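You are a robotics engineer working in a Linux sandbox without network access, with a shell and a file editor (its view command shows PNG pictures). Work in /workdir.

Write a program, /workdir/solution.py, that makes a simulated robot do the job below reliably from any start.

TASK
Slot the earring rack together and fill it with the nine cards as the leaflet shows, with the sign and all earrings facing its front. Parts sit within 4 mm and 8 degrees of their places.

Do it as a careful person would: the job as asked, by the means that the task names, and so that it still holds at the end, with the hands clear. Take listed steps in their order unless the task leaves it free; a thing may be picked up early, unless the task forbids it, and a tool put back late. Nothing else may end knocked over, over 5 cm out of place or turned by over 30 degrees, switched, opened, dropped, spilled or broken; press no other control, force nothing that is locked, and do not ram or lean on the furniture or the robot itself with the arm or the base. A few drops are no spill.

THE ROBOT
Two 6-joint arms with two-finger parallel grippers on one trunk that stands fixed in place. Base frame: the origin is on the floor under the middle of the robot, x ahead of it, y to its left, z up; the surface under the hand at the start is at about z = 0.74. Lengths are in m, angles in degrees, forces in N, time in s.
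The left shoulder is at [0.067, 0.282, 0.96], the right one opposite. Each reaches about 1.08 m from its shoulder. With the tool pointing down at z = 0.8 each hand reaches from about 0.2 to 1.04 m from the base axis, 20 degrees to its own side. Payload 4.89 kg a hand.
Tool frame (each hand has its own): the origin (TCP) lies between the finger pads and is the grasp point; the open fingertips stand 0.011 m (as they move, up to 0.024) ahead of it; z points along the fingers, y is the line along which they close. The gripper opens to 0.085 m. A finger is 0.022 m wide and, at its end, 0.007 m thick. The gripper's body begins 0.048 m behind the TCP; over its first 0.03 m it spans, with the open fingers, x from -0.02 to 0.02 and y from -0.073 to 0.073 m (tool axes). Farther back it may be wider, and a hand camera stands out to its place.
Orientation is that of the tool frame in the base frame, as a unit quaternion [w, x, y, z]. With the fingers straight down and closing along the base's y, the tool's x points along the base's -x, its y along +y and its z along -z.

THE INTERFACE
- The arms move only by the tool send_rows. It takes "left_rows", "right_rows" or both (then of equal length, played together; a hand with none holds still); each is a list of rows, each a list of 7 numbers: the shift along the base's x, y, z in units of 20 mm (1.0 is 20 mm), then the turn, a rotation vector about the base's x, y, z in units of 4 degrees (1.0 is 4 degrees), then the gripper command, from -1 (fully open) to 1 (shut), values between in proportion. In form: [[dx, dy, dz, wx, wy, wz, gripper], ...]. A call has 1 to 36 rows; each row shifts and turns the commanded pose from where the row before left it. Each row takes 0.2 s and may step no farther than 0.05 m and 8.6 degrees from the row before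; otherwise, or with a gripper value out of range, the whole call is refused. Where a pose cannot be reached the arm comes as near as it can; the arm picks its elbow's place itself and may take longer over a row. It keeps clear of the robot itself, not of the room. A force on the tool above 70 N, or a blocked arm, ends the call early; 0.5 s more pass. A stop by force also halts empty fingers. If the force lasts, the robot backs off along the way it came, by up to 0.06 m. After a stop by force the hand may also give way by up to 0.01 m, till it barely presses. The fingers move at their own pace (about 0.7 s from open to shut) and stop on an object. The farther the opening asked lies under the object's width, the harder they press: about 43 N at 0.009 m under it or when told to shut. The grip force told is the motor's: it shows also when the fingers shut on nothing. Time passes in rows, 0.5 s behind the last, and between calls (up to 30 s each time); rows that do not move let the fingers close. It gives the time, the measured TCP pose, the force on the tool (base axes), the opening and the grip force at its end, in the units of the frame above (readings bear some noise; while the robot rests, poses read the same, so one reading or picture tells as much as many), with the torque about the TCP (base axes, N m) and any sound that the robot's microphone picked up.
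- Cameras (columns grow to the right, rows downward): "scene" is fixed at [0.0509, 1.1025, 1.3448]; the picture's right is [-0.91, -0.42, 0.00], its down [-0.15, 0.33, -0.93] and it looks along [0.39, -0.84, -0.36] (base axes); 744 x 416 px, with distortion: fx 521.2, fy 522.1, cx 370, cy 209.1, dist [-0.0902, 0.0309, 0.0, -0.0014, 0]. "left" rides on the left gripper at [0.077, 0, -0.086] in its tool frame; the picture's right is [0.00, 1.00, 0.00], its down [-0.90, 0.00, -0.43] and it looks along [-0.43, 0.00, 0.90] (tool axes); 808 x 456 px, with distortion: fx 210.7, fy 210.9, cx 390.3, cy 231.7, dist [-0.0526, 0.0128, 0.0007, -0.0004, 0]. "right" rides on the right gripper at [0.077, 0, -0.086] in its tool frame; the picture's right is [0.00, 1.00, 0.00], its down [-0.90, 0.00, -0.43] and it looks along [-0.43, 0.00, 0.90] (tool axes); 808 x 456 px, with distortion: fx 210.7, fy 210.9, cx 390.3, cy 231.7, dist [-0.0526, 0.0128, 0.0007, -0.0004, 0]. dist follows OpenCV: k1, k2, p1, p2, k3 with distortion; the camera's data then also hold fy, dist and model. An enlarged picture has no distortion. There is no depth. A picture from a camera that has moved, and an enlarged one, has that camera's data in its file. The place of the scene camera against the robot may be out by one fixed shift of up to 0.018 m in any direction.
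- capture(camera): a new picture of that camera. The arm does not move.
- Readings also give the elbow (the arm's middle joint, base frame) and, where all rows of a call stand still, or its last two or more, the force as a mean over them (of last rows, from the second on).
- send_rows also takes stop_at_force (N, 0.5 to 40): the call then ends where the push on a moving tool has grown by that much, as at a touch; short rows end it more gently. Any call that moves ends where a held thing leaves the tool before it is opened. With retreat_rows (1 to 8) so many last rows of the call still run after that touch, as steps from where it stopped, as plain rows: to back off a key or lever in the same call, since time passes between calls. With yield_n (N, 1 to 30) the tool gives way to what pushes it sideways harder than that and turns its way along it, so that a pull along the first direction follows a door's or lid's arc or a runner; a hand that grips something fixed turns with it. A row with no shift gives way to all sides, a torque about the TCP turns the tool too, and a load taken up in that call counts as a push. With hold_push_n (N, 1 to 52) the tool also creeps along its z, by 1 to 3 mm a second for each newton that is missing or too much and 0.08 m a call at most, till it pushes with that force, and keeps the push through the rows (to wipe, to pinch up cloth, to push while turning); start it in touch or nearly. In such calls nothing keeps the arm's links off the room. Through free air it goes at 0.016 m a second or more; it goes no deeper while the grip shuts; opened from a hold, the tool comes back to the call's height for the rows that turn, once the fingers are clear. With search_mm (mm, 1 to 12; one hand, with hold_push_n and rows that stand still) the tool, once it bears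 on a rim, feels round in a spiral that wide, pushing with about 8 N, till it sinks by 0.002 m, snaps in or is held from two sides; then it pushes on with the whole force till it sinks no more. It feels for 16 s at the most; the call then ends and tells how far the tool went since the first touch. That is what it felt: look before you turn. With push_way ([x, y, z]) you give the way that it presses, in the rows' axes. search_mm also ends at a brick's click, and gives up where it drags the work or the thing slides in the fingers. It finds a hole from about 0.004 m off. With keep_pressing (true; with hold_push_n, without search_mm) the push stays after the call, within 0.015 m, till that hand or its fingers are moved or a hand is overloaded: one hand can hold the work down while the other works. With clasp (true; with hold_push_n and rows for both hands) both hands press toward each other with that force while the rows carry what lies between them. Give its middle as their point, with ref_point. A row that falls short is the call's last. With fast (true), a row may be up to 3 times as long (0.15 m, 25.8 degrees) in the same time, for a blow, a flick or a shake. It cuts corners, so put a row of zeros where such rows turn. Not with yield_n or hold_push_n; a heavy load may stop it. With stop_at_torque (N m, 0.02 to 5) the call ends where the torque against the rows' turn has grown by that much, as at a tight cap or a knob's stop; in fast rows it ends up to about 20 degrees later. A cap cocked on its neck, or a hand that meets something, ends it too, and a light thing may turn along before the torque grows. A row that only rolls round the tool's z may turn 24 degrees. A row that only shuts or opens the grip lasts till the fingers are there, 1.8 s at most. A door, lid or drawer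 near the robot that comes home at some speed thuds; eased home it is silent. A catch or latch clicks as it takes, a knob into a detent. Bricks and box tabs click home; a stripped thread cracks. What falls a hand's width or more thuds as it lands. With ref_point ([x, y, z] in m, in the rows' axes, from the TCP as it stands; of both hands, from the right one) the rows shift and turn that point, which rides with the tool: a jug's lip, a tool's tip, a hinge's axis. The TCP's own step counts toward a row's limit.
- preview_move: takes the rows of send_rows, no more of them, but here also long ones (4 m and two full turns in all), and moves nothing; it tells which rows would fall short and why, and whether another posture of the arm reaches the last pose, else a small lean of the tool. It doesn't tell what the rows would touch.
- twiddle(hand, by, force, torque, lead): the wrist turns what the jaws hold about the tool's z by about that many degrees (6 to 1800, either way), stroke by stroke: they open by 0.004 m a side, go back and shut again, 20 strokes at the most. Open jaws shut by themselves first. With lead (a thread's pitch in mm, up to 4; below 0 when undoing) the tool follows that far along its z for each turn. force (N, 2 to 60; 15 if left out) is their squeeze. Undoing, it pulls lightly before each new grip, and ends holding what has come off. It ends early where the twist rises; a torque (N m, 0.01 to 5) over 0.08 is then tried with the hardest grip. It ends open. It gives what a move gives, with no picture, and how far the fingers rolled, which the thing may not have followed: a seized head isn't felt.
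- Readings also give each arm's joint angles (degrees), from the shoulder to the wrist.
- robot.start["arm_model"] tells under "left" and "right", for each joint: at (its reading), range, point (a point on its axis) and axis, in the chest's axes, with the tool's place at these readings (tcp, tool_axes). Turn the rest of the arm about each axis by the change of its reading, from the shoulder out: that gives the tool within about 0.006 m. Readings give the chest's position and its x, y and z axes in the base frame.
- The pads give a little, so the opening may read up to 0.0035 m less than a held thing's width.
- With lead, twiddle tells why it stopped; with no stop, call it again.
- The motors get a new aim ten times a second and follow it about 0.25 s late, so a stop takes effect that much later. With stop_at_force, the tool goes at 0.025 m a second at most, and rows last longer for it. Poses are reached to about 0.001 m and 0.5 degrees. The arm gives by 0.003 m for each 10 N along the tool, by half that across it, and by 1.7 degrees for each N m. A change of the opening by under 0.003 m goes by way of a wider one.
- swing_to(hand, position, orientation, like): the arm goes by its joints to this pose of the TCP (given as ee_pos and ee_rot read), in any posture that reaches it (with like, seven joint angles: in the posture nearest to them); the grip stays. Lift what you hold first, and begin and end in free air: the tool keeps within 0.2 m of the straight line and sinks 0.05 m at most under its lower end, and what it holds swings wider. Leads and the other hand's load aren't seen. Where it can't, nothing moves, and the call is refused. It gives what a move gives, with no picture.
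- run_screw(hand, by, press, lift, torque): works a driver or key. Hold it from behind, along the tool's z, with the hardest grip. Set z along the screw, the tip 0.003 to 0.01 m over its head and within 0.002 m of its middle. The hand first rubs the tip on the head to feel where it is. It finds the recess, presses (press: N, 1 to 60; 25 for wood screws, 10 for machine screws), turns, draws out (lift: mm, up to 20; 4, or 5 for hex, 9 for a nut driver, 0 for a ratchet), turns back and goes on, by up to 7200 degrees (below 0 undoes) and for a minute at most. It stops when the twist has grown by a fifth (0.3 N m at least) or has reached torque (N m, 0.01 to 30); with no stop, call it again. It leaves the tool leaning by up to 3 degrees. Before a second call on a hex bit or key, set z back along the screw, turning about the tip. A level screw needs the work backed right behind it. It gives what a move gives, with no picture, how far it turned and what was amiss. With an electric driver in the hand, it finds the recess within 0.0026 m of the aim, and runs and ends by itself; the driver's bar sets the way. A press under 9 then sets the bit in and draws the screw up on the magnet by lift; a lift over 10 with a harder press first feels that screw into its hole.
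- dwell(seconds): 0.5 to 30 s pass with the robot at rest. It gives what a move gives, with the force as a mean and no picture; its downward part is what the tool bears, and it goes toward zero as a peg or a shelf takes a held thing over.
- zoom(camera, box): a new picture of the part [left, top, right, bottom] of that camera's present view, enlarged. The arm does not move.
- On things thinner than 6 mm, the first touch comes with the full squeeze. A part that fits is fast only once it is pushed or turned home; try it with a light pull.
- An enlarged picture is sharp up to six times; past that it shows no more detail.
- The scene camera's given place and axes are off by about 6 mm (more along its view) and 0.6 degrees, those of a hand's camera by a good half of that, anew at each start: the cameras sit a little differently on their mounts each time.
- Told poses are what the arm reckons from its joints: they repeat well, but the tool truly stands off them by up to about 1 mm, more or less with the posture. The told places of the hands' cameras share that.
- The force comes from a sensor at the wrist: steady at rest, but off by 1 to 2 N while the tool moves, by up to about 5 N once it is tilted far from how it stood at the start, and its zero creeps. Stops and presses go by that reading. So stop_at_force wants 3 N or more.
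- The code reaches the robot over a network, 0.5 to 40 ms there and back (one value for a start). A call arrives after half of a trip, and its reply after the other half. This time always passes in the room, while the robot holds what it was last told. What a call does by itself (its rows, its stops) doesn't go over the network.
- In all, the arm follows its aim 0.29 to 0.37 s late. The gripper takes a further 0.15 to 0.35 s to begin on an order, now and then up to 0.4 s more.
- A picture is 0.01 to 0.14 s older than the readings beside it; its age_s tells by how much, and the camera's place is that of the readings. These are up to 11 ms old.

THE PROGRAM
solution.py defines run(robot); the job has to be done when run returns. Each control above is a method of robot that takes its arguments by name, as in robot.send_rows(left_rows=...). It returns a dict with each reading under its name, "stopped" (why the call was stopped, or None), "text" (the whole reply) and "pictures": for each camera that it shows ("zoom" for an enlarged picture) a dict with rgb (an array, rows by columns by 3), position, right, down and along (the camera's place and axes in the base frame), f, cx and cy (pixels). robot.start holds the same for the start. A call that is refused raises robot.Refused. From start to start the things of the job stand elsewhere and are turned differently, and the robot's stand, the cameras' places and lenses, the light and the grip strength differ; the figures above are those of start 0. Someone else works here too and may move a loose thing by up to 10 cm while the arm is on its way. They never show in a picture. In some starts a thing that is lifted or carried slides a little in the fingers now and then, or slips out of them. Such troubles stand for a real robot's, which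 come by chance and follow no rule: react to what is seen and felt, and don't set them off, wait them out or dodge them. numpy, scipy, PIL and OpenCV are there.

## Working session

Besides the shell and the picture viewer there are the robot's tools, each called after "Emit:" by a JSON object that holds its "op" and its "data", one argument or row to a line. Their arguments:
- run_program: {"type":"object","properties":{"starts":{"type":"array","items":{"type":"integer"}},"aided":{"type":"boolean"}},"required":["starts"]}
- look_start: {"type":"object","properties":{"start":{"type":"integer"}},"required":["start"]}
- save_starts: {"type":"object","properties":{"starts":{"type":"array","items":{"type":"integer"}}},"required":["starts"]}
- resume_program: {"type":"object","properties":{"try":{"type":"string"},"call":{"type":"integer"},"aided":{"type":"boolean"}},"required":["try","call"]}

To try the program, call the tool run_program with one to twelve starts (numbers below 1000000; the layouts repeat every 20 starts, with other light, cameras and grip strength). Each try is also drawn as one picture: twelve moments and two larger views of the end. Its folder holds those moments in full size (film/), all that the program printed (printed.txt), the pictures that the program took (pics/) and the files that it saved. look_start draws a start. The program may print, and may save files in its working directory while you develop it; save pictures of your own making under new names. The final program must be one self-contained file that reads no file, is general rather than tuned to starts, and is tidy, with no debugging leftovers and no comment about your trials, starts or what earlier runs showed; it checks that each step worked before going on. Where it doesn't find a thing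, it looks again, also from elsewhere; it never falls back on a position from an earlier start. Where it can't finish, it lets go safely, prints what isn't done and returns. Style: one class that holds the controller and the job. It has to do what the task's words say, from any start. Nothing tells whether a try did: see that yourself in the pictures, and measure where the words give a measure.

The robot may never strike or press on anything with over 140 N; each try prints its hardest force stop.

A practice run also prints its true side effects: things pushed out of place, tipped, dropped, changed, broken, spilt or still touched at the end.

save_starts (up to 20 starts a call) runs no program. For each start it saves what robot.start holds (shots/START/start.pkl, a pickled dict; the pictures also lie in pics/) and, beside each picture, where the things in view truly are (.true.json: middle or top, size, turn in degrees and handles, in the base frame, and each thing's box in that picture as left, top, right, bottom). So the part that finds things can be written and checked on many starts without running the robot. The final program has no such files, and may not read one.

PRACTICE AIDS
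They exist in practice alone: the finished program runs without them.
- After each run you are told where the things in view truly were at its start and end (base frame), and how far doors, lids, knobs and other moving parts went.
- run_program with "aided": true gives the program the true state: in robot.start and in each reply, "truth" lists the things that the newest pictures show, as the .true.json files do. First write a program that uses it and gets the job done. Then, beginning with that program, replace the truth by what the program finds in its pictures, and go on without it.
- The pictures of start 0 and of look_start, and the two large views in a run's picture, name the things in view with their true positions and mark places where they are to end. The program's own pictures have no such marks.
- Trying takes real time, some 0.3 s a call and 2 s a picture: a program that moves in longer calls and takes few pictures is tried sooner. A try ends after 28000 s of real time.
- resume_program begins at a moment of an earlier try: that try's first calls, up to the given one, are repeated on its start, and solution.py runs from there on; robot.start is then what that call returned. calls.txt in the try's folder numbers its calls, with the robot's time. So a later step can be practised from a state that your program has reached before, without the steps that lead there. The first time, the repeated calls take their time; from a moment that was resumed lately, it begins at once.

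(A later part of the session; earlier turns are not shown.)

```bash
cd /workdir && cat src/p4_job.py src/dbg.py; cat tools/lg.sh; cat tools/ov.py
```

```text
    # ------------------------------------------------------------------ one part from its place to its seat

    def fits_hand(self, hand, part, pose, grasp, opening, rise, scenery):
        """Whether the hand has room at this grasp of a part in this pose, and on the way straight up from it."""
        poses = [shift(z=z) @ pose @ grasp for z in np.linspace(0, rise, 5)]
        return (all(self.reaches(hand, pose) for pose in poses) and self.room(hand, poses, hand_shape(opening), scenery) > 2.5
                and gap(joined([(hand_shape(50), grasp)]), part.model) > 3)

    def plan(self, parts, seats):
        """The handiest way to bring one of these parts to one of these seats: hand, part, grasp and seat."""
        kind = KINDS[parts[0].kind]
        options = []
        for hand, part, (cost, grasp) in itertools.product(SIDE, parts, kind.grasps):
            pose = shift(z=kind.lift) @ upright(part.pose) @ grasp
            stretch = self.wrist(hand, pose[:3, 3], pose[:3, 2])[0]
            options.append((cost + max(-SIDE[hand] * pose[1, 3], 0) / 25 + max(stretch - 770, 0) / 12, hand, part, grasp))
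        for _, hand, part, grasp in sorted(options, key=lambda option: option[0]):
            scenery = self.scenery(part)
            if not self.fits_hand(hand, part, upright(part.pose), grasp, kind.approach, kind.lift, scenery):
                continue
            outline = joined([(hand_shape(kind.width), shift()), (part.model, inv(grasp))])
            for seat in sorted(seats, key=lambda seat: abs(self.roll(hand, self.base.pose @ seat @ grasp)) > 140):
                goal = self.base.pose @ seat
                if (self.fits_hand(hand, part, goal, grasp, kind.release, kind.depth + HOVER, scenery)
                        and self.route(hand, shift(z=kind.lift) @ upright(part.pose) @ grasp,
                                       shift(z=kind.depth + HOVER) @ goal @ grasp, outline, scenery)):
                    return hand, part, grasp, seat
        raise Setback("no hand can bring a %s to its place" % parts[0].name)

    def pick(self, hand, part, grasp):
        kind, holder = KINDS[part.kind], part.host or part
        self.jaws[hand] = kind.approach
        self.travel(hand, shift(z=kind.lift) @ upright(part.pose) @ grasp)
        view = self.picture(hand, carry(holder.pose, corners(self.group_model(holder))))
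        if not self.refit([view], holder, (3, 3, 0.7, 0.1, 0.1, 1.5), (5, 5, 0, 0, 0, 2)):
            self.find_again(hand, holder)
            raise Setback("the %s was not where it had been" % part.name)
        goal = upright(part.pose) @ grasp
        aim = self.corrected(hand, goal)
        if not self.move(hand, shift(z=kind.lift - 6) @ aim, aim, speed=7, rest=1, stop_at_force=7):
            self.go(hand, shift(z=kind.lift) @ goal)
            self.find_again(hand, holder)
            raise Setback("the fingers met something on their way to the %s" % part.name)
        self.set_jaws(hand, 0)
        slip = to_six(inv(self.tool(hand)) @ goal) * [1, 0, 1, 0, 1, 0]
        part.held, part.host, self.load[hand] = to_pose(slip) @ inv(grasp), None, part
        self.go(hand, shift(z=kind.lift) @ self.aim[hand], speed=12, rest=0)

    def post_watch(self, hand):
        """Brings the idle hand to where its camera sees the rack's front or back; tells whether there is such a place."""
        target, side = carry(self.base.pose, [0, 0, 110]), SIDE[hand]
        scenery = joined([(self.scenery(), shift()), (self.keep_out(OTHER[hand]), shift())])
        posts = []
        for bearing, distance in itertools.product(range(75, 156, 10), (470, 540)):
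            pose = self.looking(target, side * bearing + 180, 30, distance)
            slant = max(0.8 - abs(np.sin(np.radians(side * bearing - heading(self.base.pose)))), 0)
            if side * (pose @ shift(z=-242))[1, 3] < 440 and self.reaches(hand, pose):
                if self.room(hand, [pose], self.outline(hand), scenery) > 22:
                    posts.append((10 * slant + abs(bearing - 120) / 45 + distance / 100, pose))
        if posts and not any(np.allclose(pose, self.aim[hand], atol=0.03, rtol=0.02) for _, pose in posts):
            self.travel(hand, min(posts, key=lambda post: post[0])[1])
        return bool(posts)

    def second_view(self, hand, points):
        """The idle hand's picture of these points, put on the footing on which the rack's pose is known."""
        view = self.picture(hand, points, 14)
        fit = self.fit([view], self.group_model(self.base), self.base.pose, (1.5, 1.5, 1.5, 0.05, 0.05, 0.05),
                       (3, 3, 0, 0, 0, 0), self.loads(view))
        if fit.match > 0.4:
            view.told = self.base.pose @ inv(fit.pose) @ view.told
        return view

    def look_at_load(self, hand, seat, watched):
        """Measures the rack, and how the part sits in the fingers; tells how well the part was seen."""
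        part, tool = self.load[hand], self.tool(hand)
        points = np.r_[carry(self.base.pose @ seat, corners(part.model)), carry(tool @ part.held, corners(part.model))]
        views = [self.picture(hand, points, 14)]
        if not self.refit(views, self.base, (2, 2, 0.7, 0.1, 0.1, 0.6), (3, 3, 0, 0, 0, 0)):
            raise Setback("the rack was not where it had been")
        if watched:
            views.append(self.second_view(OTHER[hand], points))
        fit = self.fit_warily(views, part.model, tool @ part.held, (3, 0.5, 5, 0.4, 4, 0.4), (4, 0, 9, 0, 8, 0),
                              self.obstacles(), tool @ shift(z=14))
        self.note('LOAD', part.name, round(fit.match, 2), fit.moved)
        if fit.match > 0.5:
            part.held = inv(tool) @ fit.pose
        return fit.match

    def offset(self, hand, seat):
        """The held part's pose against its seat."""
        return to_six(inv(self.base.pose @ seat) @ self.tool(hand) @ self.load[hand].held)

    def place(self, hand, part, seat):
        kind = KINDS[part.kind]
        half = min(np.abs(corners(part.model)[:, :2]).max(), PANEL_XS[1])

        def above(height, aside=(0, 0)):
            return self.base.pose @ seat @ shift(*aside, kind.depth + height) @ inv(part.held)

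        self.travel(hand, above(HOVER))
        watched = self.post_watch(OTHER[hand])
        view = self.picture(hand, carry(self.base.pose, corners(BASE)))
        if not self.refit([view], self.base, (3, 3, 0.7, 0.1, 0.1, 1.5), (5, 5, 0, 0, 0, 2)):
            self.find_again(hand, self.base)
            raise Setback("the rack was not where it had been")
        for aside in ((0, 0), (0, 0), (1, 0.5), (-1, -0.5), (-1, 0.5), (1, -0.5)):
            self.move(hand, self.corrected(hand, above(10)), speed=10, stop_at_force=5)
            if self.look_at_load(hand, seat, watched) < 0.3:
                raise Setback("the %s is not in the hand" % part.name)
            for height in (3.5, 2.5, 2, 2):
                self.move(hand, self.corrected(hand, above(height, aside)), speed=8)
                error = self.offset(hand, seat) - [*aside, 0, 0, 0, 0]
                self.note("error", error)
                if np.hypot(*error[:2]) + half * np.radians(abs(error[5])) < 0.9:
                    break
            for force, radius, pace in ((6, 0, 1.4), (11, 0.8, 0.6), (11, 0.8, 0.6)):
                rest = self.offset(hand, seat)[2]
                if rest > 1.8:
                    steps = np.arange(1, (rest + 3.5) / pace + 1)
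                    self.play(hand, [shift(radius * np.cos(k), radius * np.sin(k), -pace * k) @ self.aim[hand] for k in steps],
                              stop_at_force=force)
                    self.note("pressed", self.offset(hand, seat))
            if self.offset(hand, seat)[2] > 1.8:
                self.look_at_load(hand, seat, watched)
            if self.offset(hand, seat)[2] < 1.8:
                break
        else:
            raise Setback("the %s did not go in" % part.name)
        self.set_jaws(hand, kind.release)
        part.pose = self.base.pose @ seat @ (SAG if part.kind == "card" else shift())
        part.host, self.load[hand] = self.base, None
        self.go(hand, shift(z=kind.depth + HOVER) @ self.aim[hand], speed=15)
        points = carry(part.pose, corners(part.model))
        view = self.second_view(OTHER[hand], points) if watched else self.picture(hand, points)
        fit = self.fit_warily([view], part.model, part.pose, (1, 0.5, 3, 1, 2, 0.5), (0, 0, 14, 0, 8, 0), self.obstacles(part))
        self.note('VERIFY', part.name, round(fit.match, 2), fit.moved)

    def run(self):
        for hand in SIDE:
            self.park(hand)
        self.take_stock()
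        for name, seats in LEAFLET_STEPS:
            seats, setbacks = list(seats), 0
            while seats:
                parts = [thing for thing in self.things if thing.name == name and thing.host is not self.base]
                try:
                    if all(part is None for part in self.load.values()):
                        hand, part, grasp, seat = self.plan(parts, seats)
                        self.pick(hand, part, grasp)
                    self.place(hand, part, seat)
                    seats = [other for other in seats if not np.allclose(other[:3, 3], seat[:3, 3])]
                except Setback as setback:
                    self.note("SETBACK", setback)
                    setbacks += 1
                    if setbacks > 2 or "was stopped" in str(setback) or "not in the hand" in str(setback):
                        raise
        for hand in SIDE:
            self.park(hand)


import pickle as _pk, time as _tm, traceback as _tb, inspect as _in
np.set_printoptions(precision=2, suppress=True, linewidth=200)
class Dbg(RackBuilder):
    count = 0
    def __init__(self, robot):
        self.log = open('log.txt', 'w'); self.t0 = _tm.time(); self.calls = 0; self.depth = 0; self.fits = []
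        super().__init__(robot)
    def note(self, *a):
        print(f'[{self.calls} t{self.now["time"]:.0f} r{_tm.time()-self.t0:.0f}]', *a, file=self.log, flush=True)
    def prepared(self, hand, picture, opening):
        view = super().prepared(hand, picture, opening)
        self.count += 1; self.calls += 1
        view.id = self.count
        pic = dict(picture); pic['rgb'] = cv2.imencode('.jpg', picture['rgb'], [1, 97, cv2.IMWRITE_JPEG_SAMPLING_FACTOR, cv2.IMWRITE_JPEG_SAMPLING_FACTOR_444])[1]
        _pk.dump((hand, pic, opening, dict(self.mount), self.state()), open(f'v{self.count:03d}.pkl', 'wb'))
        return view
    def state(self):
        ix = lambda t: next((i for i, o in enumerate(self.things) if o is t), None)
        return dict(things=[{**{k: v for k, v in vars(t).items() if k not in ('model', 'host')}, 'host': ix(t.host)} for t in self.things],
                    load={h: ix(p) for h, p in self.load.items()}, table=self.table_colour, truth=self.now.get('truth'))
    def fit(self, views, model, pose, spread, search=None, screens=(), frame=None):
        f = super().fit(views, model, pose, spread, search, screens, frame)
        who = _in.stack(0)[1].function
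        self.note('  fit', who, 'v', [v.id for v in views][:3], f'm{f.match:.2f}', 'moved', f.moved, 'doubt', f.doubt)
        self.fits.append((who, [v.id for v in views], model, pose, f.pose, list(screens), spread, search, frame))
        return f
    def play(self, hand, poses, **options):
        ok = super().play(hand, poses, **options); self.calls += (len(poses) + 35) // 36
        n = self.now
        if not ok or options or self.load[hand] is not None:
            self.note('  play', hand[0], len(poses), options or '', 'err', to_six(inv(poses[-1]) @ self.tool(hand)), 'F', np.array(n[hand + '_ft_force']), 'T', np.array(n[hand + '_wrist_torque']), f'w{self.opening(hand):.1f}', n['stopped'] or '')
        self.watch_truth()
        for line in n['text'].split('\n'):
            if any(k in line.lower() for k in ('sound', 'heard', 'thud', 'click', 'short')): self.note('  TEXT', line[:300])
        return ok
    known = None
    def watch_truth(self):
        T = self.now.get('truth')
        if not T: return
        if self.known is None: self.known = []
        for t in T:
            c = np.array(t['centre']) * 1000
            if not any(k in t['name'] for k in ('rack', 'panel', 'rail', 'card', 'sign')): continue
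            held = [h for h, p in self.load.items() if p is not None and p.kind in t['name'] and np.linalg.norm(carry(self.tool(h) @ p.held, corners(p.model).max(0) * [0, 0, .5]) - c) < 15]
            if held:
                h = held[0]; p = self.load[h]
                self.note('    held', carry(inv(self.tool(h) @ p.held), c) - corners(p.model).max(0) * [0, 0, .5], t['tilt'])
                continue
            if not any(n == t['name'] and np.linalg.norm(c - k) < 4 for n, k in self.known):
                if self.things: self.note('  TRUTH', t['name'], c, t['yaw'], t['tilt'])
                self.known.append((t['name'], c))
    def calibrate(self, hand):
        super().calibrate(hand); self.note('CAL', hand, to_six(self.mount[hand]), to_six(self.base.pose))
    def plan(self, parts, seats):
        r = super().plan(parts, seats); hand, part, grasp, seat = r[:4]
        self.note('PLAN', part.name, part.pose[:3, 3], hand, 'tip', (grasp @ shift(z=24))[:3, 3], 'z', grasp[:3, 2], 'x', grasp[:3, 0], 'seat', seat[:3, 3])
        return r


def run(robot):
    b = Dbg(robot)
    try:
        b.run()
    except Exception:
        print(_tb.format_exc()[-200:]); b.note(_tb.format_exc())
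        try:
            for h in SIDE: b.play(h, [b.aim[h]] * 4); b.picture(h)
        except Exception: pass
    _pk.dump([(w, i, dict(vars(m)), p, q, [(dict(vars(a)), c) for a, c in s], sp, se, fr) for w, i, m, p, q, s, sp, se, fr in b.fits], open('fits.pkl', 'wb'))
    print('t', b.now['time'], 'pics', b.count, 'real', round(_tm.time() - b.t0))
# compact log filter: lg.sh run
sed -e 's/doubt.*//' -e 's/ T \[[^]]*\]//' -e "s/{'stop_at_force': /SF/" -e 's/stopped in row/STOP/' -e 's/(left hand): the force on the tool changed.*//' -e 's/(right hand): the force on the tool changed.*//' -e 's/  */ /g' -e 's/ r[0-9]*\]/]/' -e 's/\[ /[/g' /workdir/runs/$1/log.txt
from off import *
run=sys.argv[1]; b=builder(int(run.split('start')[1])); F=fits(run)
ims=[]
for a in sys.argv[4:]:
    im=overlay(b,run,int(a.strip('r')),F,raw='r' in a); cv2.putText(im,a,(5,25),0,0.8,(255,255,255),2); ims.append(im)
sheet(ims,int(sys.argv[2]),float(sys.argv[3]),flip=False)
```

Emit:
{"op": "run_program", "data": {
  "starts": [0,2,4,6,7,8,9,10,11,12,13,14],
  "aided": true
}}

```text
start 0: the program ran to its end; ended at 399 s after 174 calls; force stops 0; side effects: none; picture: runs/009_start0/film.png
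truly, at the start (base frame, m): rack base middle [0.669, -0.023, 0.749], turned -114.0 degrees; stepped side panel middle [0.8, 0.275, 0.846], turned -100.0 degrees; stepped side panel middle [0.791, 0.221, 0.846], turned -100.0 degrees; slotted rail middle [0.442, -0.158, 0.751], turned 54.0 degrees; black earring card middle [0.562, 0.263, 0.779], turned -93.0 degrees; black earring card middle [0.598, 0.189, 0.779], turned -93.0 degrees; black earring card middle [0.646, 0.331, 0.779], turned -93.0 degrees; slotted rail middle [0.608, -0.337, 0.751], turned -70.0 degrees; white earring card middle [0.566, 0.335, 0.779], turned -93.0 degrees; white earring card middle [0.602, 0.261, 0.779], turned -93.0 degrees; white earring card middle [0.638, 0.187, 0.779], turned -93.0 degrees; slotted rail middle [0.719, -0.344, 0.751], turned -92.0 degrees; brown earring card middle [0.558, 0.191, 0.779], turned -93.0 degrees; brown earring card middle [0.606, 0.333, 0.779], turned -93.0 degrees; brown earring card middle [0.642, 0.259, 0.779], turned -93.0 degrees; green sign middle [0.808, -0.374, 0.769], turned -87.0 degrees
truly, at the end (base frame, m): rack base middle [0.669, -0.023, 0.749], turned -114.0 degrees; stepped side panel middle [0.702, 0.056, 0.846], turned -114.0 degrees; stepped side panel middle [0.635, -0.1, 0.846], turned -113.0 degrees; slotted rail middle [0.661, -0.019, 0.812], turned -113.0 degrees; black earring card middle [0.622, -0.002, 0.815], turned -114.0 degrees; black earring card middle [0.646, 0.057, 0.815], turned -113.0 degrees; black earring card middle [0.647, 0.33, 0.779], turned -93.0 degrees; slotted rail middle [0.698, -0.035, 0.842], turned 67.0 degrees; white earring card middle [0.566, 0.335, 0.779], turned -93.0 degrees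; white earring card middle [0.602, 0.261, 0.779], turned -93.0 degrees; white earring card middle [0.638, 0.187, 0.779], turned -93.0 degrees; slotted rail middle [0.624, -0.003, 0.782], turned 67.0 degrees; brown earring card middle [0.558, 0.191, 0.779], turned -93.0 degrees; brown earring card middle [0.606, 0.333, 0.779], turned -93.0 degrees; brown earring card middle [0.642, 0.259, 0.779], turned -93.0 degrees; green sign middle [0.808, -0.374, 0.769], turned -87.0 degrees
d was stopped: %s" % (hand, self.now["stopped"]))
<run_path>.Setback: the left hand was stopped: stopped in row 5 (left hand): the held thing left the tool; the commanded pose is now the measured one

t 398.5 pics 58 real 429

start 2: the program ran to its end; ended at 310 s after 131 calls; force stops 0; side effects: none; picture: runs/009_start2/film.png
truly, at the start (base frame, m): rack base middle [0.607, -0.076, 0.749], turned 93.0 degrees; stepped side panel middle [0.847, 0.22, 0.846], turned -109.0 degrees; stepped side panel middle [0.829, 0.169, 0.846], turned -109.0 degrees; slotted rail middle [0.475, -0.304, 0.751], turned -13.0 degrees; black earring card middle [0.511, 0.189, 0.779], turned -91.0 degrees; black earring card middle [0.55, 0.117, 0.779], turned -91.0 degrees; black earring card middle [0.592, 0.26, 0.779], turned -91.0 degrees; slotted rail middle [0.63, -0.399, 0.751], turned -85.0 degrees; white earring card middle [0.512, 0.261, 0.779], turned -91.0 degrees; white earring card middle [0.551, 0.189, 0.779], turned -91.0 degrees; white earring card middle [0.59, 0.116, 0.779], turned -91.0 degrees; slotted rail middle [0.689, -0.48, 0.751], turned -91.0 degrees; brown earring card middle [0.51, 0.117, 0.779], turned -91.0 degrees; brown earring card middle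 [0.552, 0.261, 0.779], turned -91.0 degrees; brown earring card middle [0.591, 0.188, 0.779], turned -91.0 degrees; green sign middle [0.814, -0.414, 0.769], turned -89.0 degrees
truly, at the end (base frame, m): rack base middle [0.607, -0.076, 0.749], turned 93.0 degrees; stepped side panel middle [0.611, -0.161, 0.846], turned 93.0 degrees; stepped side panel middle [0.602, 0.009, 0.846], turned 93.0 degrees; slotted rail middle [0.655, -0.073, 0.782], turned -87.0 degrees; black earring card middle [0.511, 0.189, 0.779], turned -91.0 degrees; black earring card middle [0.55, 0.117, 0.779], turned -91.0 degrees; black earring card middle [0.592, 0.26, 0.779], turned -91.0 degrees; slotted rail middle [0.624, -0.398, 0.751], turned -83.0 degrees; white earring card middle [0.512, 0.261, 0.779], turned -91.0 degrees; white earring card middle [0.551, 0.189, 0.779], turned -91.0 degrees; white earring card middle [0.59, 0.116, 0.779], turned -91.0 degrees; slotted rail middle [0.615, -0.076, 0.812], turned -87.0 degrees; brown earring card middle [0.51, 0.117, 0.779], turned -91.0 degrees; brown earring card middle [0.552, 0.261, 0.779], turned -91.0 degrees; brown earring card middle [0.591, 0.188, 0.779], turned -91.0 degrees; green sign middle [0.814, -0.414, 0.769], turned -89.0 degrees
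was stopped: %s" % (hand, self.now["stopped"]))
<run_path>.Setback: the right hand was stopped: stopped in row 9 (right hand): the held thing left the tool; the commanded pose is now the measured one

t 310.4 pics 45 real 327

start 4: the program ran to its end; ended at 145 s after 56 calls; force stops 0; side effects: none; picture: runs/009_start4/film.png
truly, at the start (base frame, m): rack base middle [0.618, -0.118, 0.749], turned 12.0 degrees; stepped side panel middle [0.831, 0.117, 0.846], turned -97.0 degrees; stepped side panel middle [0.824, 0.063, 0.846], turned -97.0 degrees; slotted rail middle [0.47, -0.489, 0.751], turned -51.0 degrees; black earring card middle [0.463, 0.164, 0.779], turned -119.0 degrees; black earring card middle [0.463, 0.081, 0.779], turned -119.0 degrees; black earring card middle [0.568, 0.188, 0.779], turned -119.0 degrees; slotted rail middle [0.398, -0.229, 0.751], turned -120.0 degrees; white earring card middle [0.498, 0.227, 0.779], turned -119.0 degrees; white earring card middle [0.498, 0.144, 0.779], turned -119.0 degrees; white earring card middle [0.498, 0.062, 0.779], turned -119.0 degrees; slotted rail middle [0.585, -0.386, 0.751], turned -90.0 degrees; brown earring card middle [0.428, 0.101, 0.779], turned -119.0 degrees; brown earring card middle [0.533, 0.207, 0.779], turned -119.0 degrees; brown earring card middle [0.533, 0.125, 0.779], turned -119.0 degrees; green sign middle [0.7, -0.387, 0.769], turned -80.0 degrees
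truly, at the end (base frame, m): rack base middle [0.618, -0.118, 0.749], turned 12.0 degrees; stepped side panel middle [0.837, 0.116, 0.852], turned -98.0 degrees; stepped side panel middle [0.824, 0.063, 0.846], turned -97.0 degrees; slotted rail middle [0.47, -0.489, 0.751], turned -51.0 degrees; black earring card middle [0.463, 0.164, 0.779], turned -119.0 degrees; black earring card middle [0.463, 0.081, 0.779], turned -119.0 degrees; black earring card middle [0.568, 0.188, 0.779], turned -119.0 degrees; slotted rail middle [0.398, -0.229, 0.751], turned -120.0 degrees; white earring card middle [0.498, 0.227, 0.779], turned -119.0 degrees; white earring card middle [0.498, 0.144, 0.779], turned -119.0 degrees; white earring card middle [0.498, 0.062, 0.779], turned -119.0 degrees; slotted rail middle [0.585, -0.386, 0.751], turned -90.0 degrees; brown earring card middle [0.428, 0.101, 0.779], turned -119.0 degrees; brown earring card middle [0.533, 0.207, 0.779], turned -119.0 degrees; brown earring card middle [0.533, 0.125, 0.779], turned -119.0 degrees; green sign middle [0.7, -0.387, 0.769], turned -80.0 degrees
d was stopped: %s" % (hand, self.now["stopped"]))
<run_path>.Setback: the left hand was stopped: stopped in row 6 (left hand): the held thing left the tool; the commanded pose is now the measured one

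t 144.6 pics 23 real 149

start 6: the program ran to its end; ended at 202 s after 78 calls; force stops 0; side effects: none; picture: runs/009_start6/film.png
truly, at the start (base frame, m): rack base middle [0.575, 0.014, 0.749], turned 52.0 degrees; stepped side panel middle [0.791, 0.259, 0.846], turned -84.0 degrees; stepped side panel middle [0.797, 0.205, 0.846], turned -84.0 degrees; slotted rail middle [0.516, -0.295, 0.751], turned 107.0 degrees; black earring card middle [0.507, 0.303, 0.779], turned -110.0 degrees; black earring card middle [0.519, 0.222, 0.779], turned -110.0 degrees; black earring card middle [0.607, 0.343, 0.779], turned -110.0 degrees; slotted rail middle [0.627, -0.272, 0.751], turned -93.0 degrees; white earring card middle [0.531, 0.371, 0.779], turned -110.0 degrees; white earring card middle [0.544, 0.29, 0.779], turned -110.0 degrees; white earring card middle [0.557, 0.208, 0.779], turned -110.0 degrees; slotted rail middle [0.695, -0.274, 0.751], turned -94.0 degrees; brown earring card middle [0.482, 0.236, 0.779], turned -110.0 degrees; brown earring card middle [0.569, 0.357, 0.779], turned -110.0 degrees; brown earring card middle [0.582, 0.276, 0.779], turned -110.0 degrees; green sign middle [0.777, -0.145, 0.769], turned -91.0 degrees
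truly, at the end (base frame, m): rack base middle [0.576, 0.014, 0.749], turned 52.0 degrees; stepped side panel middle [0.628, 0.081, 0.846], turned 52.0 degrees; stepped side panel middle [0.801, 0.206, 0.852], turned -84.0 degrees; slotted rail middle [0.516, -0.295, 0.751], turned 107.0 degrees; black earring card middle [0.507, 0.303, 0.779], turned -110.0 degrees; black earring card middle [0.519, 0.222, 0.779], turned -110.0 degrees; black earring card middle [0.607, 0.343, 0.779], turned -110.0 degrees; slotted rail middle [0.627, -0.272, 0.751], turned -93.0 degrees; white earring card middle [0.531, 0.371, 0.779], turned -110.0 degrees; white earring card middle [0.544, 0.29, 0.779], turned -110.0 degrees; white earring card middle [0.557, 0.208, 0.779], turned -110.0 degrees; slotted rail middle [0.695, -0.274, 0.751], turned -94.0 degrees; brown earring card middle [0.482, 0.236, 0.779], turned -110.0 degrees; brown earring card middle [0.569, 0.357, 0.779], turned -110.0 degrees; brown earring card middle [0.582, 0.276, 0.779], turned -110.0 degrees; green sign middle [0.777, -0.145, 0.769], turned -91.0 degrees
was stopped: %s" % (hand, self.now["stopped"]))
<run_path>.Setback: the right hand was stopped: stopped in row 6 (right hand): the held thing left the tool; the commanded pose is now the measured one

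t 201.6 pics 28 real 201

start 7: the program ran to its end; ended at 172 s after 67 calls; force stops 0; side effects: none; picture: runs/009_start7/film.png
truly, at the start (base frame, m): rack base middle [0.731, -0.059, 0.749], turned 10.0 degrees; stepped side panel middle [0.969, 0.136, 0.846], turned -53.0 degrees; stepped side panel middle [1.002, 0.093, 0.846], turned -53.0 degrees; slotted rail middle [0.649, -0.461, 0.751], turned 84.0 degrees; black earring card middle [0.596, 0.227, 0.779], turned -117.0 degrees; black earring card middle [0.599, 0.144, 0.779], turned -117.0 degrees; black earring card middle [0.7, 0.254, 0.779], turned -117.0 degrees; slotted rail middle [0.787, -0.314, 0.751], turned -86.0 degrees; white earring card middle [0.629, 0.291, 0.779], turned -117.0 degrees; white earring card middle [0.632, 0.209, 0.779], turned -117.0 degrees; white earring card middle [0.634, 0.126, 0.779], turned -117.0 degrees; slotted rail middle [0.509, -0.265, 0.751], turned 83.0 degrees; brown earring card middle [0.563, 0.163, 0.779], turned -117.0 degrees; brown earring card middle [0.664, 0.273, 0.779], turned -117.0 degrees; brown earring card middle [0.667, 0.19, 0.779], turned -117.0 degrees; green sign middle [0.86, -0.409, 0.769], turned -88.0 degrees
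truly, at the end (base frame, m): rack base middle [0.731, -0.059, 0.749], turned 10.0 degrees; stepped side panel middle [0.647, -0.073, 0.846], turned 10.0 degrees; stepped side panel middle [1.002, 0.093, 0.846], turned -53.0 degrees; slotted rail middle [0.649, -0.461, 0.751], turned 84.0 degrees; black earring card middle [0.596, 0.227, 0.779], turned -117.0 degrees; black earring card middle [0.599, 0.144, 0.779], turned -117.0 degrees; black earring card middle [0.7, 0.254, 0.779], turned -117.0 degrees; slotted rail middle [0.787, -0.314, 0.751], turned -86.0 degrees; white earring card middle [0.629, 0.291, 0.779], turned -117.0 degrees; white earring card middle [0.632, 0.209, 0.779], turned -117.0 degrees; white earring card middle [0.634, 0.126, 0.779], turned -117.0 degrees; slotted rail middle [0.509, -0.265, 0.751], turned 83.0 degrees; brown earring card middle [0.563, 0.163, 0.779], turned -117.0 degrees; brown earring card middle [0.664, 0.273, 0.779], turned -117.0 degrees; brown earring card middle [0.667, 0.19, 0.779], turned -117.0 degrees; green sign middle [0.86, -0.409, 0.769], turned -88.0 degrees
ng(hand))
    ~~~~~~~~~~~^^^^^^^^^^^^^^^^^^^^^^^^^^
  File "solution.py", line 443, in travel
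    raise Setback("the %s hand has no free way" % hand)
<run_path>.Setback: the left hand has no free way

t 171.6 pics 27 real 177

start 8: the program ran to its end; ended at 231 s after 95 calls; force stops 0; side effects: rack rail2 is still touched; picture: runs/009_start8/film.png
truly, at the start (base frame, m): rack base middle [0.662, -0.071, 0.749], turned 102.0 degrees; stepped side panel middle [0.908, 0.114, 0.846], turned -56.0 degrees; stepped side panel middle [0.937, 0.069, 0.846], turned -56.0 degrees; slotted rail middle [0.615, -0.352, 0.751], turned -70.0 degrees; black earring card middle [0.592, 0.233, 0.779], turned -114.0 degrees; black earring card middle [0.6, 0.151, 0.779], turned -114.0 degrees; black earring card middle [0.695, 0.266, 0.779], turned -114.0 degrees; slotted rail middle [0.47, -0.258, 0.751], turned 67.0 degrees; white earring card middle [0.621, 0.299, 0.779], turned -114.0 degrees; white earring card middle [0.629, 0.217, 0.779], turned -114.0 degrees; white earring card middle [0.636, 0.135, 0.779], turned -114.0 degrees; slotted rail middle [0.718, -0.367, 0.751], turned -84.0 degrees; brown earring card middle [0.563, 0.167, 0.779], turned -114.0 degrees; brown earring card middle [0.658, 0.282, 0.779], turned -114.0 degrees; brown earring card middle [0.665, 0.2, 0.779], turned -114.0 degrees; green sign middle [0.798, -0.404, 0.769], turned -84.0 degrees
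truly, at the end (base frame, m): rack base middle [0.661, -0.071, 0.749], turned 103.0 degrees; stepped side panel middle [0.643, 0.012, 0.846], turned 103.0 degrees; stepped side panel middle [0.68, -0.154, 0.846], turned 103.0 degrees; slotted rail middle [0.615, -0.352, 0.751], turned -70.0 degrees; black earring card middle [0.592, 0.233, 0.779], turned -114.0 degrees; black earring card middle [0.6, 0.151, 0.779], turned -114.0 degrees; black earring card middle [0.695, 0.266, 0.779], turned -114.0 degrees; slotted rail middle [0.47, -0.258, 0.751], turned 67.0 degrees; white earring card middle [0.621, 0.299, 0.779], turned -114.0 degrees; white earring card middle [0.629, 0.217, 0.779], turned -114.0 degrees; white earring card middle [0.636, 0.135, 0.779], turned -114.0 degrees; slotted rail middle [0.718, -0.366, 0.797], turned -84.0 degrees; brown earring card middle [0.563, 0.167, 0.779], turned -114.0 degrees; brown earring card middle [0.658, 0.282, 0.779], turned -114.0 degrees; brown earring card middle [0.665, 0.2, 0.779], turned -114.0 degrees; green sign middle [0.798, -0.404, 0.769], turned -84.0 degrees
ng(hand))
    ~~~~~~~~~~~^^^^^^^^^^^^^^^^^^^^^^^^^^
  File "solution.py", line 443, in travel
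    raise Setback("the %s hand has no free way" % hand)
<run_path>.Setback: the left hand has no free way

t 231.2 pics 35 real 251

start 9: the program ran to its end; ended at 77 s after 31 calls; force stops 0; side effects: none; picture: runs/009_start9/film.png
truly, at the start (base frame, m): rack base middle [0.484, -0.057, 0.749], turned 98.0 degrees; stepped side panel middle [0.872, 0.286, 0.846], turned -83.0 degrees; stepped side panel middle [0.878, 0.232, 0.846], turned -83.0 degrees; slotted rail middle [0.467, -0.312, 0.751], turned -109.0 degrees; black earring card middle [0.661, 0.288, 0.779], turned -82.0 degrees; black earring card middle [0.71, 0.222, 0.779], turned -82.0 degrees; black earring card middle [0.731, 0.37, 0.779], turned -82.0 degrees; slotted rail middle [0.662, -0.227, 0.751], turned -82.0 degrees; white earring card middle [0.651, 0.36, 0.779], turned -82.0 degrees; white earring card middle [0.701, 0.294, 0.779], turned -82.0 degrees; white earring card middle [0.75, 0.228, 0.779], turned -82.0 degrees; slotted rail middle [0.719, -0.221, 0.751], turned -92.0 degrees; brown earring card middle [0.671, 0.217, 0.779], turned -82.0 degrees; brown earring card middle [0.691, 0.365, 0.779], turned -82.0 degrees; brown earring card middle [0.74, 0.299, 0.779], turned -82.0 degrees; green sign middle [0.819, -0.238, 0.769], turned -91.0 degrees
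truly, at the end (base frame, m): rack base middle [0.484, -0.057, 0.749], turned 98.0 degrees; stepped side panel middle [0.872, 0.286, 0.846], turned -83.0 degrees; stepped side panel middle [0.878, 0.232, 0.846], turned -83.0 degrees; slotted rail middle [0.467, -0.312, 0.751], turned -109.0 degrees; black earring card middle [0.661, 0.288, 0.779], turned -82.0 degrees; black earring card middle [0.71, 0.222, 0.779], turned -82.0 degrees; black earring card middle [0.731, 0.37, 0.779], turned -82.0 degrees; slotted rail middle [0.662, -0.227, 0.751], turned -82.0 degrees; white earring card middle [0.651, 0.36, 0.779], turned -82.0 degrees; white earring card middle [0.701, 0.294, 0.779], turned -82.0 degrees; white earring card middle [0.75, 0.228, 0.779], turned -82.0 degrees; slotted rail middle [0.719, -0.221, 0.751], turned -92.0 degrees; brown earring card middle [0.671, 0.217, 0.779], turned -82.0 degrees; brown earring card middle [0.691, 0.365, 0.779], turned -82.0 degrees; brown earring card middle [0.74, 0.299, 0.779], turned -82.0 degrees; green sign middle [0.819, -0.238, 0.769], turned -91.0 degrees
self.travel(hand, goal)
    ~~~~~~~~~~~^^^^^^^^^^^^
  File "solution.py", line 443, in travel
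    raise Setback("the %s hand has no free way" % hand)
<run_path>.Setback: the left hand has no free way

t 76.9 pics 13 real 80

start 10: the program ran to its end; ended at 194 s after 75 calls; force stops 0; side effects: rack cheek1 is still touched; picture: runs/009_start10/film.png
truly, at the start (base frame, m): rack base middle [0.412, -0.017, 0.749], turned -79.0 degrees; stepped side panel middle [0.718, 0.344, 0.846], turned -122.0 degrees; stepped side panel middle [0.69, 0.298, 0.846], turned -122.0 degrees; slotted rail middle [0.453, -0.342, 0.751], turned -78.0 degrees; black earring card middle [0.462, 0.331, 0.779], turned -104.0 degrees; black earring card middle [0.484, 0.252, 0.779], turned -104.0 degrees; black earring card middle [0.557, 0.382, 0.779], turned -104.0 degrees; slotted rail middle [0.59, -0.31, 0.751], turned -84.0 degrees; white earring card middle [0.479, 0.401, 0.779], turned -104.0 degrees; white earring card middle [0.501, 0.322, 0.779], turned -104.0 degrees; white earring card middle [0.523, 0.243, 0.779], turned -104.0 degrees; slotted rail middle [0.723, 0.047, 0.751], turned 76.0 degrees; brown earring card middle [0.445, 0.261, 0.779], turned -104.0 degrees; brown earring card middle [0.518, 0.392, 0.779], turned -104.0 degrees; brown earring card middle [0.54, 0.312, 0.779], turned -104.0 degrees; green sign middle [0.681, -0.285, 0.769], turned -77.0 degrees
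truly, at the end (base frame, m): rack base middle [0.412, -0.017, 0.749], turned -79.0 degrees; stepped side panel middle [0.396, 0.066, 0.846], turned -79.0 degrees; stepped side panel middle [0.43, -0.101, 0.889], turned -79.0 degrees; slotted rail middle [0.453, -0.342, 0.751], turned -78.0 degrees; black earring card middle [0.462, 0.331, 0.779], turned -104.0 degrees; black earring card middle [0.484, 0.252, 0.779], turned -104.0 degrees; black earring card middle [0.557, 0.382, 0.779], turned -104.0 degrees; slotted rail middle [0.59, -0.31, 0.751], turned -84.0 degrees; white earring card middle [0.479, 0.401, 0.779], turned -104.0 degrees; white earring card middle [0.501, 0.322, 0.779], turned -104.0 degrees; white earring card middle [0.523, 0.243, 0.779], turned -104.0 degrees; slotted rail middle [0.723, 0.047, 0.751], turned 76.0 degrees; brown earring card middle [0.445, 0.261, 0.779], turned -104.0 degrees; brown earring card middle [0.518, 0.392, 0.779], turned -104.0 degrees; brown earring card middle [0.54, 0.312, 0.779], turned -104.0 degrees; green sign middle [0.681, -0.285, 0.769], turned -77.0 degrees
d, self.now["stopped"]))
<run_path>.Setback: the right hand was stopped: stopped in row 14 (right hand): the arm was blocked (forearm on something outside); the commanded pose is now the measured one

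t 193.8 pics 28 real 203

start 11: the program ran to its end; ended at 689 s after 301 calls; force stops 0; side effects: none; picture: runs/009_start11/film.png
truly, at the start (base frame, m): rack base middle [0.567, -0.029, 0.749], turned 23.0 degrees; stepped side panel middle [0.735, 0.307, 0.846], turned -87.0 degrees; stepped side panel middle [0.738, 0.253, 0.846], turned -87.0 degrees; slotted rail middle [0.367, -0.328, 0.751], turned -51.0 degrees; black earring card middle [0.383, 0.229, 0.779], turned -87.0 degrees; black earring card middle [0.426, 0.159, 0.779], turned -87.0 degrees; black earring card middle [0.459, 0.305, 0.779], turned -87.0 degrees; slotted rail middle [0.509, -0.316, 0.751], turned -73.0 degrees; white earring card middle [0.379, 0.301, 0.779], turned -87.0 degrees; white earring card middle [0.423, 0.231, 0.779], turned -87.0 degrees; white earring card middle [0.466, 0.161, 0.779], turned -87.0 degrees; slotted rail middle [0.594, -0.285, 0.751], turned -83.0 degrees; brown earring card middle [0.386, 0.157, 0.779], turned -87.0 degrees; brown earring card middle [0.419, 0.303, 0.779], turned -87.0 degrees; brown earring card middle [0.463, 0.233, 0.779], turned -87.0 degrees; green sign middle [0.698, -0.335, 0.769], turned -80.0 degrees
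truly, at the end (base frame, m): rack base middle [0.567, -0.029, 0.749], turned 23.0 degrees; stepped side panel middle [0.489, -0.062, 0.846], turned 23.0 degrees; stepped side panel middle [0.646, 0.003, 0.846], turned 23.0 degrees; slotted rail middle [0.586, -0.074, 0.782], turned -157.0 degrees; black earring card middle [0.587, -0.078, 0.815], turned 23.0 degrees; black earring card middle [0.528, -0.101, 0.815], turned 23.0 degrees; black earring card middle [0.647, -0.052, 0.815], turned 23.0 degrees; slotted rail middle [0.571, -0.037, 0.812], turned -157.0 degrees; white earring card middle [0.631, -0.015, 0.845], turned 23.0 degrees; white earring card middle [0.513, -0.064, 0.845], turned 23.0 degrees; white earring card middle [0.572, -0.04, 0.845], turned 23.0 degrees; slotted rail middle [0.555, 0.0, 0.842], turned -157.0 degrees; brown earring card middle [0.556, -0.003, 0.875], turned 23.0 degrees; brown earring card middle [0.615, 0.021, 0.875], turned 23.0 degrees; brown earring card middle [0.497, -0.028, 0.875], turned 23.0 degrees; green sign middle [0.544, 0.026, 0.941], turned 23.0 degrees
t 688.5 pics 99 real 726

start 12: the program ran to its end; ended at 688 s after 300 calls; force stops 0; side effects: none; picture: runs/009_start12/film.png
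truly, at the start (base frame, m): rack base middle [0.723, -0.046, 0.749], turned 14.0 degrees; stepped side panel middle [0.843, 0.212, 0.846], turned -113.0 degrees; stepped side panel middle [0.822, 0.162, 0.846], turned -113.0 degrees; slotted rail middle [0.473, -0.398, 0.751], turned -45.0 degrees; black earring card middle [0.566, 0.219, 0.779], turned -91.0 degrees; black earring card middle [0.604, 0.146, 0.779], turned -91.0 degrees; black earring card middle [0.647, 0.289, 0.779], turned -91.0 degrees; slotted rail middle [0.652, -0.337, 0.751], turned -90.0 degrees; white earring card middle [0.567, 0.291, 0.779], turned -91.0 degrees; white earring card middle [0.606, 0.218, 0.779], turned -91.0 degrees; white earring card middle [0.644, 0.145, 0.779], turned -91.0 degrees; slotted rail middle [0.493, -0.142, 0.751], turned -71.0 degrees; brown earring card middle [0.564, 0.147, 0.779], turned -91.0 degrees; brown earring card middle [0.607, 0.29, 0.779], turned -91.0 degrees; brown earring card middle [0.646, 0.217, 0.779], turned -91.0 degrees; green sign middle [0.808, -0.402, 0.769], turned -104.0 degrees
truly, at the end (base frame, m): rack base middle [0.722, -0.045, 0.749], turned 14.0 degrees; stepped side panel middle [0.64, -0.066, 0.846], turned 14.0 degrees; stepped side panel middle [0.805, -0.025, 0.846], turned 14.0 degrees; slotted rail middle [0.734, -0.092, 0.782], turned -166.0 degrees; black earring card middle [0.735, -0.096, 0.815], turned 14.0 degrees; black earring card middle [0.673, -0.11, 0.815], turned 14.0 degrees; black earring card middle [0.797, -0.08, 0.815], turned 14.0 degrees; slotted rail middle [0.715, -0.014, 0.842], turned -166.0 degrees; white earring card middle [0.788, -0.041, 0.845], turned 14.0 degrees; white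 earring card middle [0.663, -0.072, 0.845], turned 14.0 degrees; white earring card middle [0.726, -0.057, 0.845], turned 14.0 degrees; slotted rail middle [0.725, -0.053, 0.812], turned -166.0 degrees; brown earring card middle [0.715, -0.017, 0.875], turned 13.0 degrees; brown earring card middle [0.778, -0.002, 0.875], turned 14.0 degrees; brown earring card middle [0.653, -0.033, 0.875], turned 14.0 degrees; green sign middle [0.708, 0.013, 0.941], turned 14.0 degrees
t 688.2 pics 95 real 753

start 13: the program ran to its end; ended at 649 s after 290 calls; force stops 0; side effects: none; picture: runs/009_start13/film.png
truly, at the start (base frame, m): rack base middle [0.684, -0.013, 0.749], turned -14.0 degrees; stepped side panel middle [0.89, 0.222, 0.846], turned -118.0 degrees; stepped side panel middle [0.865, 0.174, 0.846], turned -118.0 degrees; slotted rail middle [0.475, -0.246, 0.751], turned -113.0 degrees; black earring card middle [0.623, 0.288, 0.779], turned -117.0 degrees; black earring card middle [0.625, 0.206, 0.779], turned -117.0 degrees; black earring card middle [0.727, 0.316, 0.779], turned -117.0 degrees; slotted rail middle [0.592, -0.285, 0.751], turned -89.0 degrees; white earring card middle [0.655, 0.352, 0.779], turned -117.0 degrees; white earring card middle [0.658, 0.27, 0.779], turned -117.0 degrees; white earring card middle [0.661, 0.188, 0.779], turned -117.0 degrees; slotted rail middle [0.701, -0.287, 0.751], turned -102.0 degrees; brown earring card middle [0.59, 0.224, 0.779], turned -117.0 degrees; brown earring card middle [0.691, 0.334, 0.779], turned -117.0 degrees; brown earring card middle [0.694, 0.252, 0.779], turned -117.0 degrees; green sign middle [0.805, -0.322, 0.769], turned -89.0 degrees
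truly, at the end (base frame, m): rack base middle [0.684, -0.014, 0.749], turned -14.0 degrees; stepped side panel middle [0.602, 0.007, 0.846], turned -14.0 degrees; stepped side panel middle [0.767, -0.035, 0.846], turned -14.0 degrees; slotted rail middle [0.693, 0.017, 0.842], turned 166.0 degrees; black earring card middle [0.672, -0.064, 0.815], turned -14.0 degrees; black earring card middle [0.609, -0.048, 0.815], turned -14.0 degrees; black earring card middle [0.733, -0.079, 0.815], turned -14.0 degrees; slotted rail middle [0.673, -0.06, 0.782], turned 166.0 degrees; white earring card middle [0.744, -0.042, 0.845], turned -14.0 degrees; white earring card middle [0.62, -0.01, 0.845], turned -14.0 degrees; white earring card middle [0.682, -0.025, 0.845], turned -14.0 degrees; slotted rail middle [0.682, -0.022, 0.812], turned 166.0 degrees; brown earring card middle [0.692, 0.014, 0.875], turned -14.0 degrees; brown earring card middle [0.754, -0.002, 0.875], turned -14.0 degrees; brown earring card middle [0.63, 0.029, 0.875], turned -14.0 degrees; green sign middle [0.7, 0.044, 0.941], turned -14.0 degrees
t 648.9 pics 95 real 681

start 14: the program ran to its end; ended at 451 s after 200 calls; force stops 0; side effects: none; picture: runs/009_start14/film.png
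truly, at the start (base frame, m): rack base middle [0.533, -0.066, 0.749], turned 156.0 degrees; stepped side panel middle [0.998, 0.217, 0.846], turned -111.0 degrees; stepped side panel middle [0.978, 0.166, 0.846], turned -111.0 degrees; slotted rail middle [0.773, -0.338, 0.751], turned -92.0 degrees; black earring card middle [0.736, 0.218, 0.779], turned -109.0 degrees; black earring card middle [0.751, 0.137, 0.779], turned -109.0 degrees; black earring card middle [0.835, 0.261, 0.779], turned -109.0 degrees; slotted rail middle [0.716, -0.365, 0.751], turned -85.0 degrees; white earring card middle [0.759, 0.287, 0.779], turned -109.0 degrees; white earring card middle [0.774, 0.206, 0.779], turned -109.0 degrees; white earring card middle [0.789, 0.125, 0.779], turned -109.0 degrees; slotted rail middle [0.598, -0.332, 0.751], turned 77.0 degrees; brown earring card middle [0.713, 0.15, 0.779], turned -109.0 degrees; brown earring card middle [0.797, 0.274, 0.779], turned -109.0 degrees; brown earring card middle [0.812, 0.193, 0.779], turned -109.0 degrees; green sign middle [0.867, -0.24, 0.769], turned -88.0 degrees
truly, at the end (base frame, m): rack base middle [0.533, -0.066, 0.749], turned 156.0 degrees; stepped side panel middle [0.611, -0.101, 0.846], turned 156.0 degrees; stepped side panel middle [0.456, -0.032, 0.846], turned 156.0 degrees; slotted rail middle [0.553, -0.023, 0.782], turned -24.0 degrees; black earring card middle [0.555, -0.02, 0.815], turned 156.0 degrees; black earring card middle [0.613, -0.045, 0.815], turned 156.0 degrees; black earring card middle [0.496, 0.006, 0.815], turned 156.0 degrees; slotted rail middle [0.537, -0.059, 0.812], turned -24.0 degrees; white earring card middle [0.758, 0.287, 0.779], turned -108.0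 degrees; white earring card middle [0.774, 0.205, 0.779], turned -109.0 degrees; white earring card middle [0.538, -0.056, 0.845], turned 156.0 degrees; slotted rail middle [0.52, -0.096, 0.842], turned 156.0 degrees; brown earring card middle [0.712, 0.15, 0.779], turned -108.0 degrees; brown earring card middle [0.796, 0.274, 0.779], turned -108.0 degrees; brown earring card middle [0.811, 0.193, 0.779], turned -108.0 degrees; green sign middle [0.867, -0.24, 0.769], turned -88.0 degrees
d was stopped: %s" % (hand, self.now["stopped"]))
<run_path>.Setback: the left hand was stopped: stopped in row 5 (left hand): the held thing left the tool; the commanded pose is now the measured one

t 450.6 pics 68 real 484
```

```bash
cd /workdir/tools && for s in 0 2 4 6 14; do echo "== $s"; sh lg.sh 009_start$s | grep -v '^ \|^Trace' | tail -14 | cut -c1-200; done
```

```text
== 0
[164 t385] TRUTH black earring card [622. -2. 815.] -114.0 1
[165 t385] fit second_view v [55] m0.83 moved [0.19 0.16 0.98 -0. 0.09 -0.08] 
[165 t385] fit <genexpr> v [55] m0.49 moved [-0.27 -0.11 -0.54 -0.46 0.88 0.02] 
[165 t385] fit <genexpr> v [55] m0.78 moved [-0.45 0.06 3.18 -1.17 0.41 -0.28] 
[165 t385] VERIFY black card 0.78 [-0.45 0.06 3.18 -1.17 0.41 -0.28]
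[165 t385] PLAN black card [650.05 330.49 746.7 ] left tip [0. 0. 50.] z [0. 0. -1.] x [-1. 0. -0.] seat [64. -48. 37.]
[167 t389] fit refit v [56] m0.86 moved [-0.4 -0.29 0.39 0.04 0.01 -0.15] 
[168 t392] play l 10 SF7} err [-0.01 -0.05 0.42 0.08 0.08 0.29] F [-0.4 0.6 -0.4] w16.8 
[170 t396] play l 5 err [0.08 -0.26 0.12 0.08 0.08 0.29] F [-0.6 0.2 -0.7] w0.0 STOP 5 (left hand): the held thing left the tool; the commanded pose is now the measured one
[170 t396] SETBACK the left hand was stopped: STOP 5 (left hand): the held thing left the tool; the commanded pose is now the measured one
[170 t396] Traceback (most recent call last):
<run_path>.Setback: the left hand was stopped: STOP 5 (left hand): the held thing left the tool; the commanded pose is now the measured one

[171 t397] play l 4 err [0. 0. -0. 0. -0. -0.] F [-0.6 0.3 -1.2] w0.0 
== 2
[121 t292] fit <genexpr> v [42] m0.97 moved [0.12 0.15 0.18 0.17 -0.2 0.13] 
[121 t292] VERIFY rail 0.97 [0.12 0.15 0.18 0.17 -0.2 0.13]
[121 t292] PLAN rail [628.71 -401.4 739.66] right tip [0. 0. 7.] z [-0.17 0. -0.98] x [-0.98 0. 0.17] seat [0. 32. 85.]
[123 t298] fit refit v [43] m0.80 moved [2.22 0.03 0.05 -0. -0.01 0.02] 
[124 t301] play r 12 SF7} err [-0.2 0.01 0.04 -0.24 -0.28 -0.18] F [-0.1 1.3 0.4] w42.5 
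[126 t305] play r 6 err [-0.03 0.12 0.17 -0.18 -0.03 -0.1 ] F [0. 0.8 -1.3] w22.0 
[126 t305] held [0.18 -0.94 1.73] 0
[127 t307] play r 24 err [336.03 -36.51 -47.61 0.63 0.03 -1.46] F [0.8 -0.1 -0.2] w0.0 STOP 9 (right hand): the held thing left the tool; the commanded pose is now the measured one
[127 t307] TRUTH slotted rail [624. -398. 751.] -83.0 0
[127 t307] SETBACK the right hand was stopped: STOP 9 (right hand): the held thing left the tool; the commanded pose is now the measured one
[127 t307] Traceback (most recent call last):
<run_path>.Setback: the right hand was stopped: STOP 9 (right hand): the held thing left the tool; the commanded pose is now the measured one

[130 t310] play r 4 err [-0.18 0.18 -0.24 -0. -0. 0. ] F [0. 0.9 -0.6] w0.0 
== 4
[43 t116] fit refit v [1, 2, 3] m0.84 moved [-0.54 2.22 -0.26 -0. -0. 0.34] 
[45 t126] fit refit v [19] m0.98 moved [-0.06 0.31 0.35 0.02 -0. 0.1 ] 
[47 t130] fit refit v [20] m0.67 moved [-0.42 0.52 0.66 0.1 -0.02 0.01] 
[47 t130] fit refit v [20] m0.87 moved [0.02 1.73 0.62 -0.07 -0.01 -0.01] 
[47 t130] PLAN panel [829.72 117.08 745.15] left tip [0. -46. 18.] z [0. 0.26 -0.97] x [-0. -0.97 -0.26] seat [-85. 0. 0.]
[49 t134] fit refit v [21] m0.79 moved [-0.54 0.42 0.06 0.05 0.01 -0.18] 
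[50 t138] play l 12 SF7} err [0.78 0.79 0.46 0.2 0.28 -0.07] F [-0.3 0.5 1.1] w29.5 
[52 t142] play l 6 err [0.76 0.67 0.05 0.2 0.28 -0.07] F [-1. 0.6 0.6] w0.0 STOP 6 (left hand): the held thing left the tool; the commanded pose is now the measured one
[52 t142] TRUTH stepped side panel [837. 116. 852.] -98.0 5
[52 t142] SETBACK the left hand was stopped: STOP 6 (left hand): the held thing left the tool; the commanded pose is now the measured one
[52 t142] Traceback (most recent call last):
<run_path>.Setback: the left hand was stopped: STOP 6 (left hand): the held thing left the tool; the commanded pose is now the measured one

[53 t143] play l 4 err [0.01 -0.1 0.1 -0. 0. 0. ] F [-0.8 0.5 0.5] w0.0 
== 6
[67 t176] fit <genexpr> v [25] m0.92 moved [0.13 -0.03 0.1 0.14 -0.1 0.12] 
[67 t176] fit <genexpr> v [25] m0.92 moved [0.13 -0.03 0.1 0.14 -0.1 0.12] 
[67 t176] VERIFY panel 0.92 [0.13 -0.03 0.1 0.14 -0.1 0.12]
[67 t176] PLAN panel [796.84 204.72 745.26] right tip [0. -6. 33.] z [0. 0.42 -0.91] x [-0. -0.91 -0.42] seat [-85. 0. 0.]
[71 t192] fit refit v [26] m0.73 moved [1.33 1.36 0.15 0.03 -0.01 -0.13] 
[72 t196] play r 12 SF7} err [-8.94 1.61 -14.71 -0.79 -0.95 0.12] F [-0.6 2.7 0.7] w30.0 
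[73 t196] play r 1 err [-11.21 1.41 -15.09 -0.69 -1.19 -0.03] F [-0.8 2.6 0.7] w9.2 STOP 1 (right hand): the arm was blocked (forearm on something outside); the commanded pose is now the measured one
[74 t199] play r 6 err [1.74 -0.08 2.6 0.11 0.14 -0.02] F [-0.7 2.9 0.4] w0.0 STOP 6 (right hand): the held thing left the tool; the commanded pose is now the measured one
[74 t199] TRUTH stepped side panel [801. 206. 852.] -84.0 5
[74 t199] SETBACK the right hand was stopped: STOP 6 (right hand): the held thing left the tool; the commanded pose is now the measured one
[74 t199] Traceback (most recent call last):
<run_path>.Setback: the right hand was stopped: STOP 6 (right hand): the held thing left the tool; the commanded pose is now the measured one

[77 t202] play r 4 err [0.04 -0. 0.09 0. -0. -0. ] F [-0.7 2.8 0.4] w0.0 
== 14
[190 t435] TRUTH white earring card [538. -56. 845.] 156.0 3
[191 t435] fit second_view v [65] m0.87 moved [0.66 0.2 1.4 -0.03 -0.09 -0.07] 
[191 t435] fit <genexpr> v [65] m0.87 moved [-0.04 -0.15 0.45 0.38 0.02 -0.04] 
[191 t435] fit <genexpr> v [65] m0.82 moved [-0.05 -0.15 0.47 0.41 0.04 -0.01] 
[191 t435] VERIFY white card 0.87 [-0.04 -0.15 0.45 0.38 0.02 -0.04]
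[191 t435] PLAN white card [776.69 203.76 745.98] left tip [8. 0. 50.] z [-0. 0. -1.] x [1. -0. -0.] seat [-64. -8. 67.]
[193 t441] fit refit v [66] m0.91 moved [0.04 0.56 0.15 0.07 -0.03 -0.06] 
[194 t444] play l 10 SF7} err [0.07 0.49 0.29 -0.2 0.28 0.2 ] F [-0.1 0.4 1.3] w16.8 
[196 t448] play l 5 err [-0.34 0.2 0.59 -0.28 -0.2 0.19] F [0.1 -0.2 0.6] w0.0 STOP 5 (left hand): the held thing left the tool; the commanded pose is now the measured one
[196 t448] SETBACK the left hand was stopped: STOP 5 (left hand): the held thing left the tool; the commanded pose is now the measured one
[196 t448] Traceback (most recent call last):
<run_path>.Setback: the left hand was stopped: STOP 5 (left hand): the held thing left the tool; the commanded pose is now the measured one

[197 t449] play l 4 err [-0.03 -0.09 -0. -0. 0. -0. ] F [0.5 -0.1 0.2] w0.0 
```

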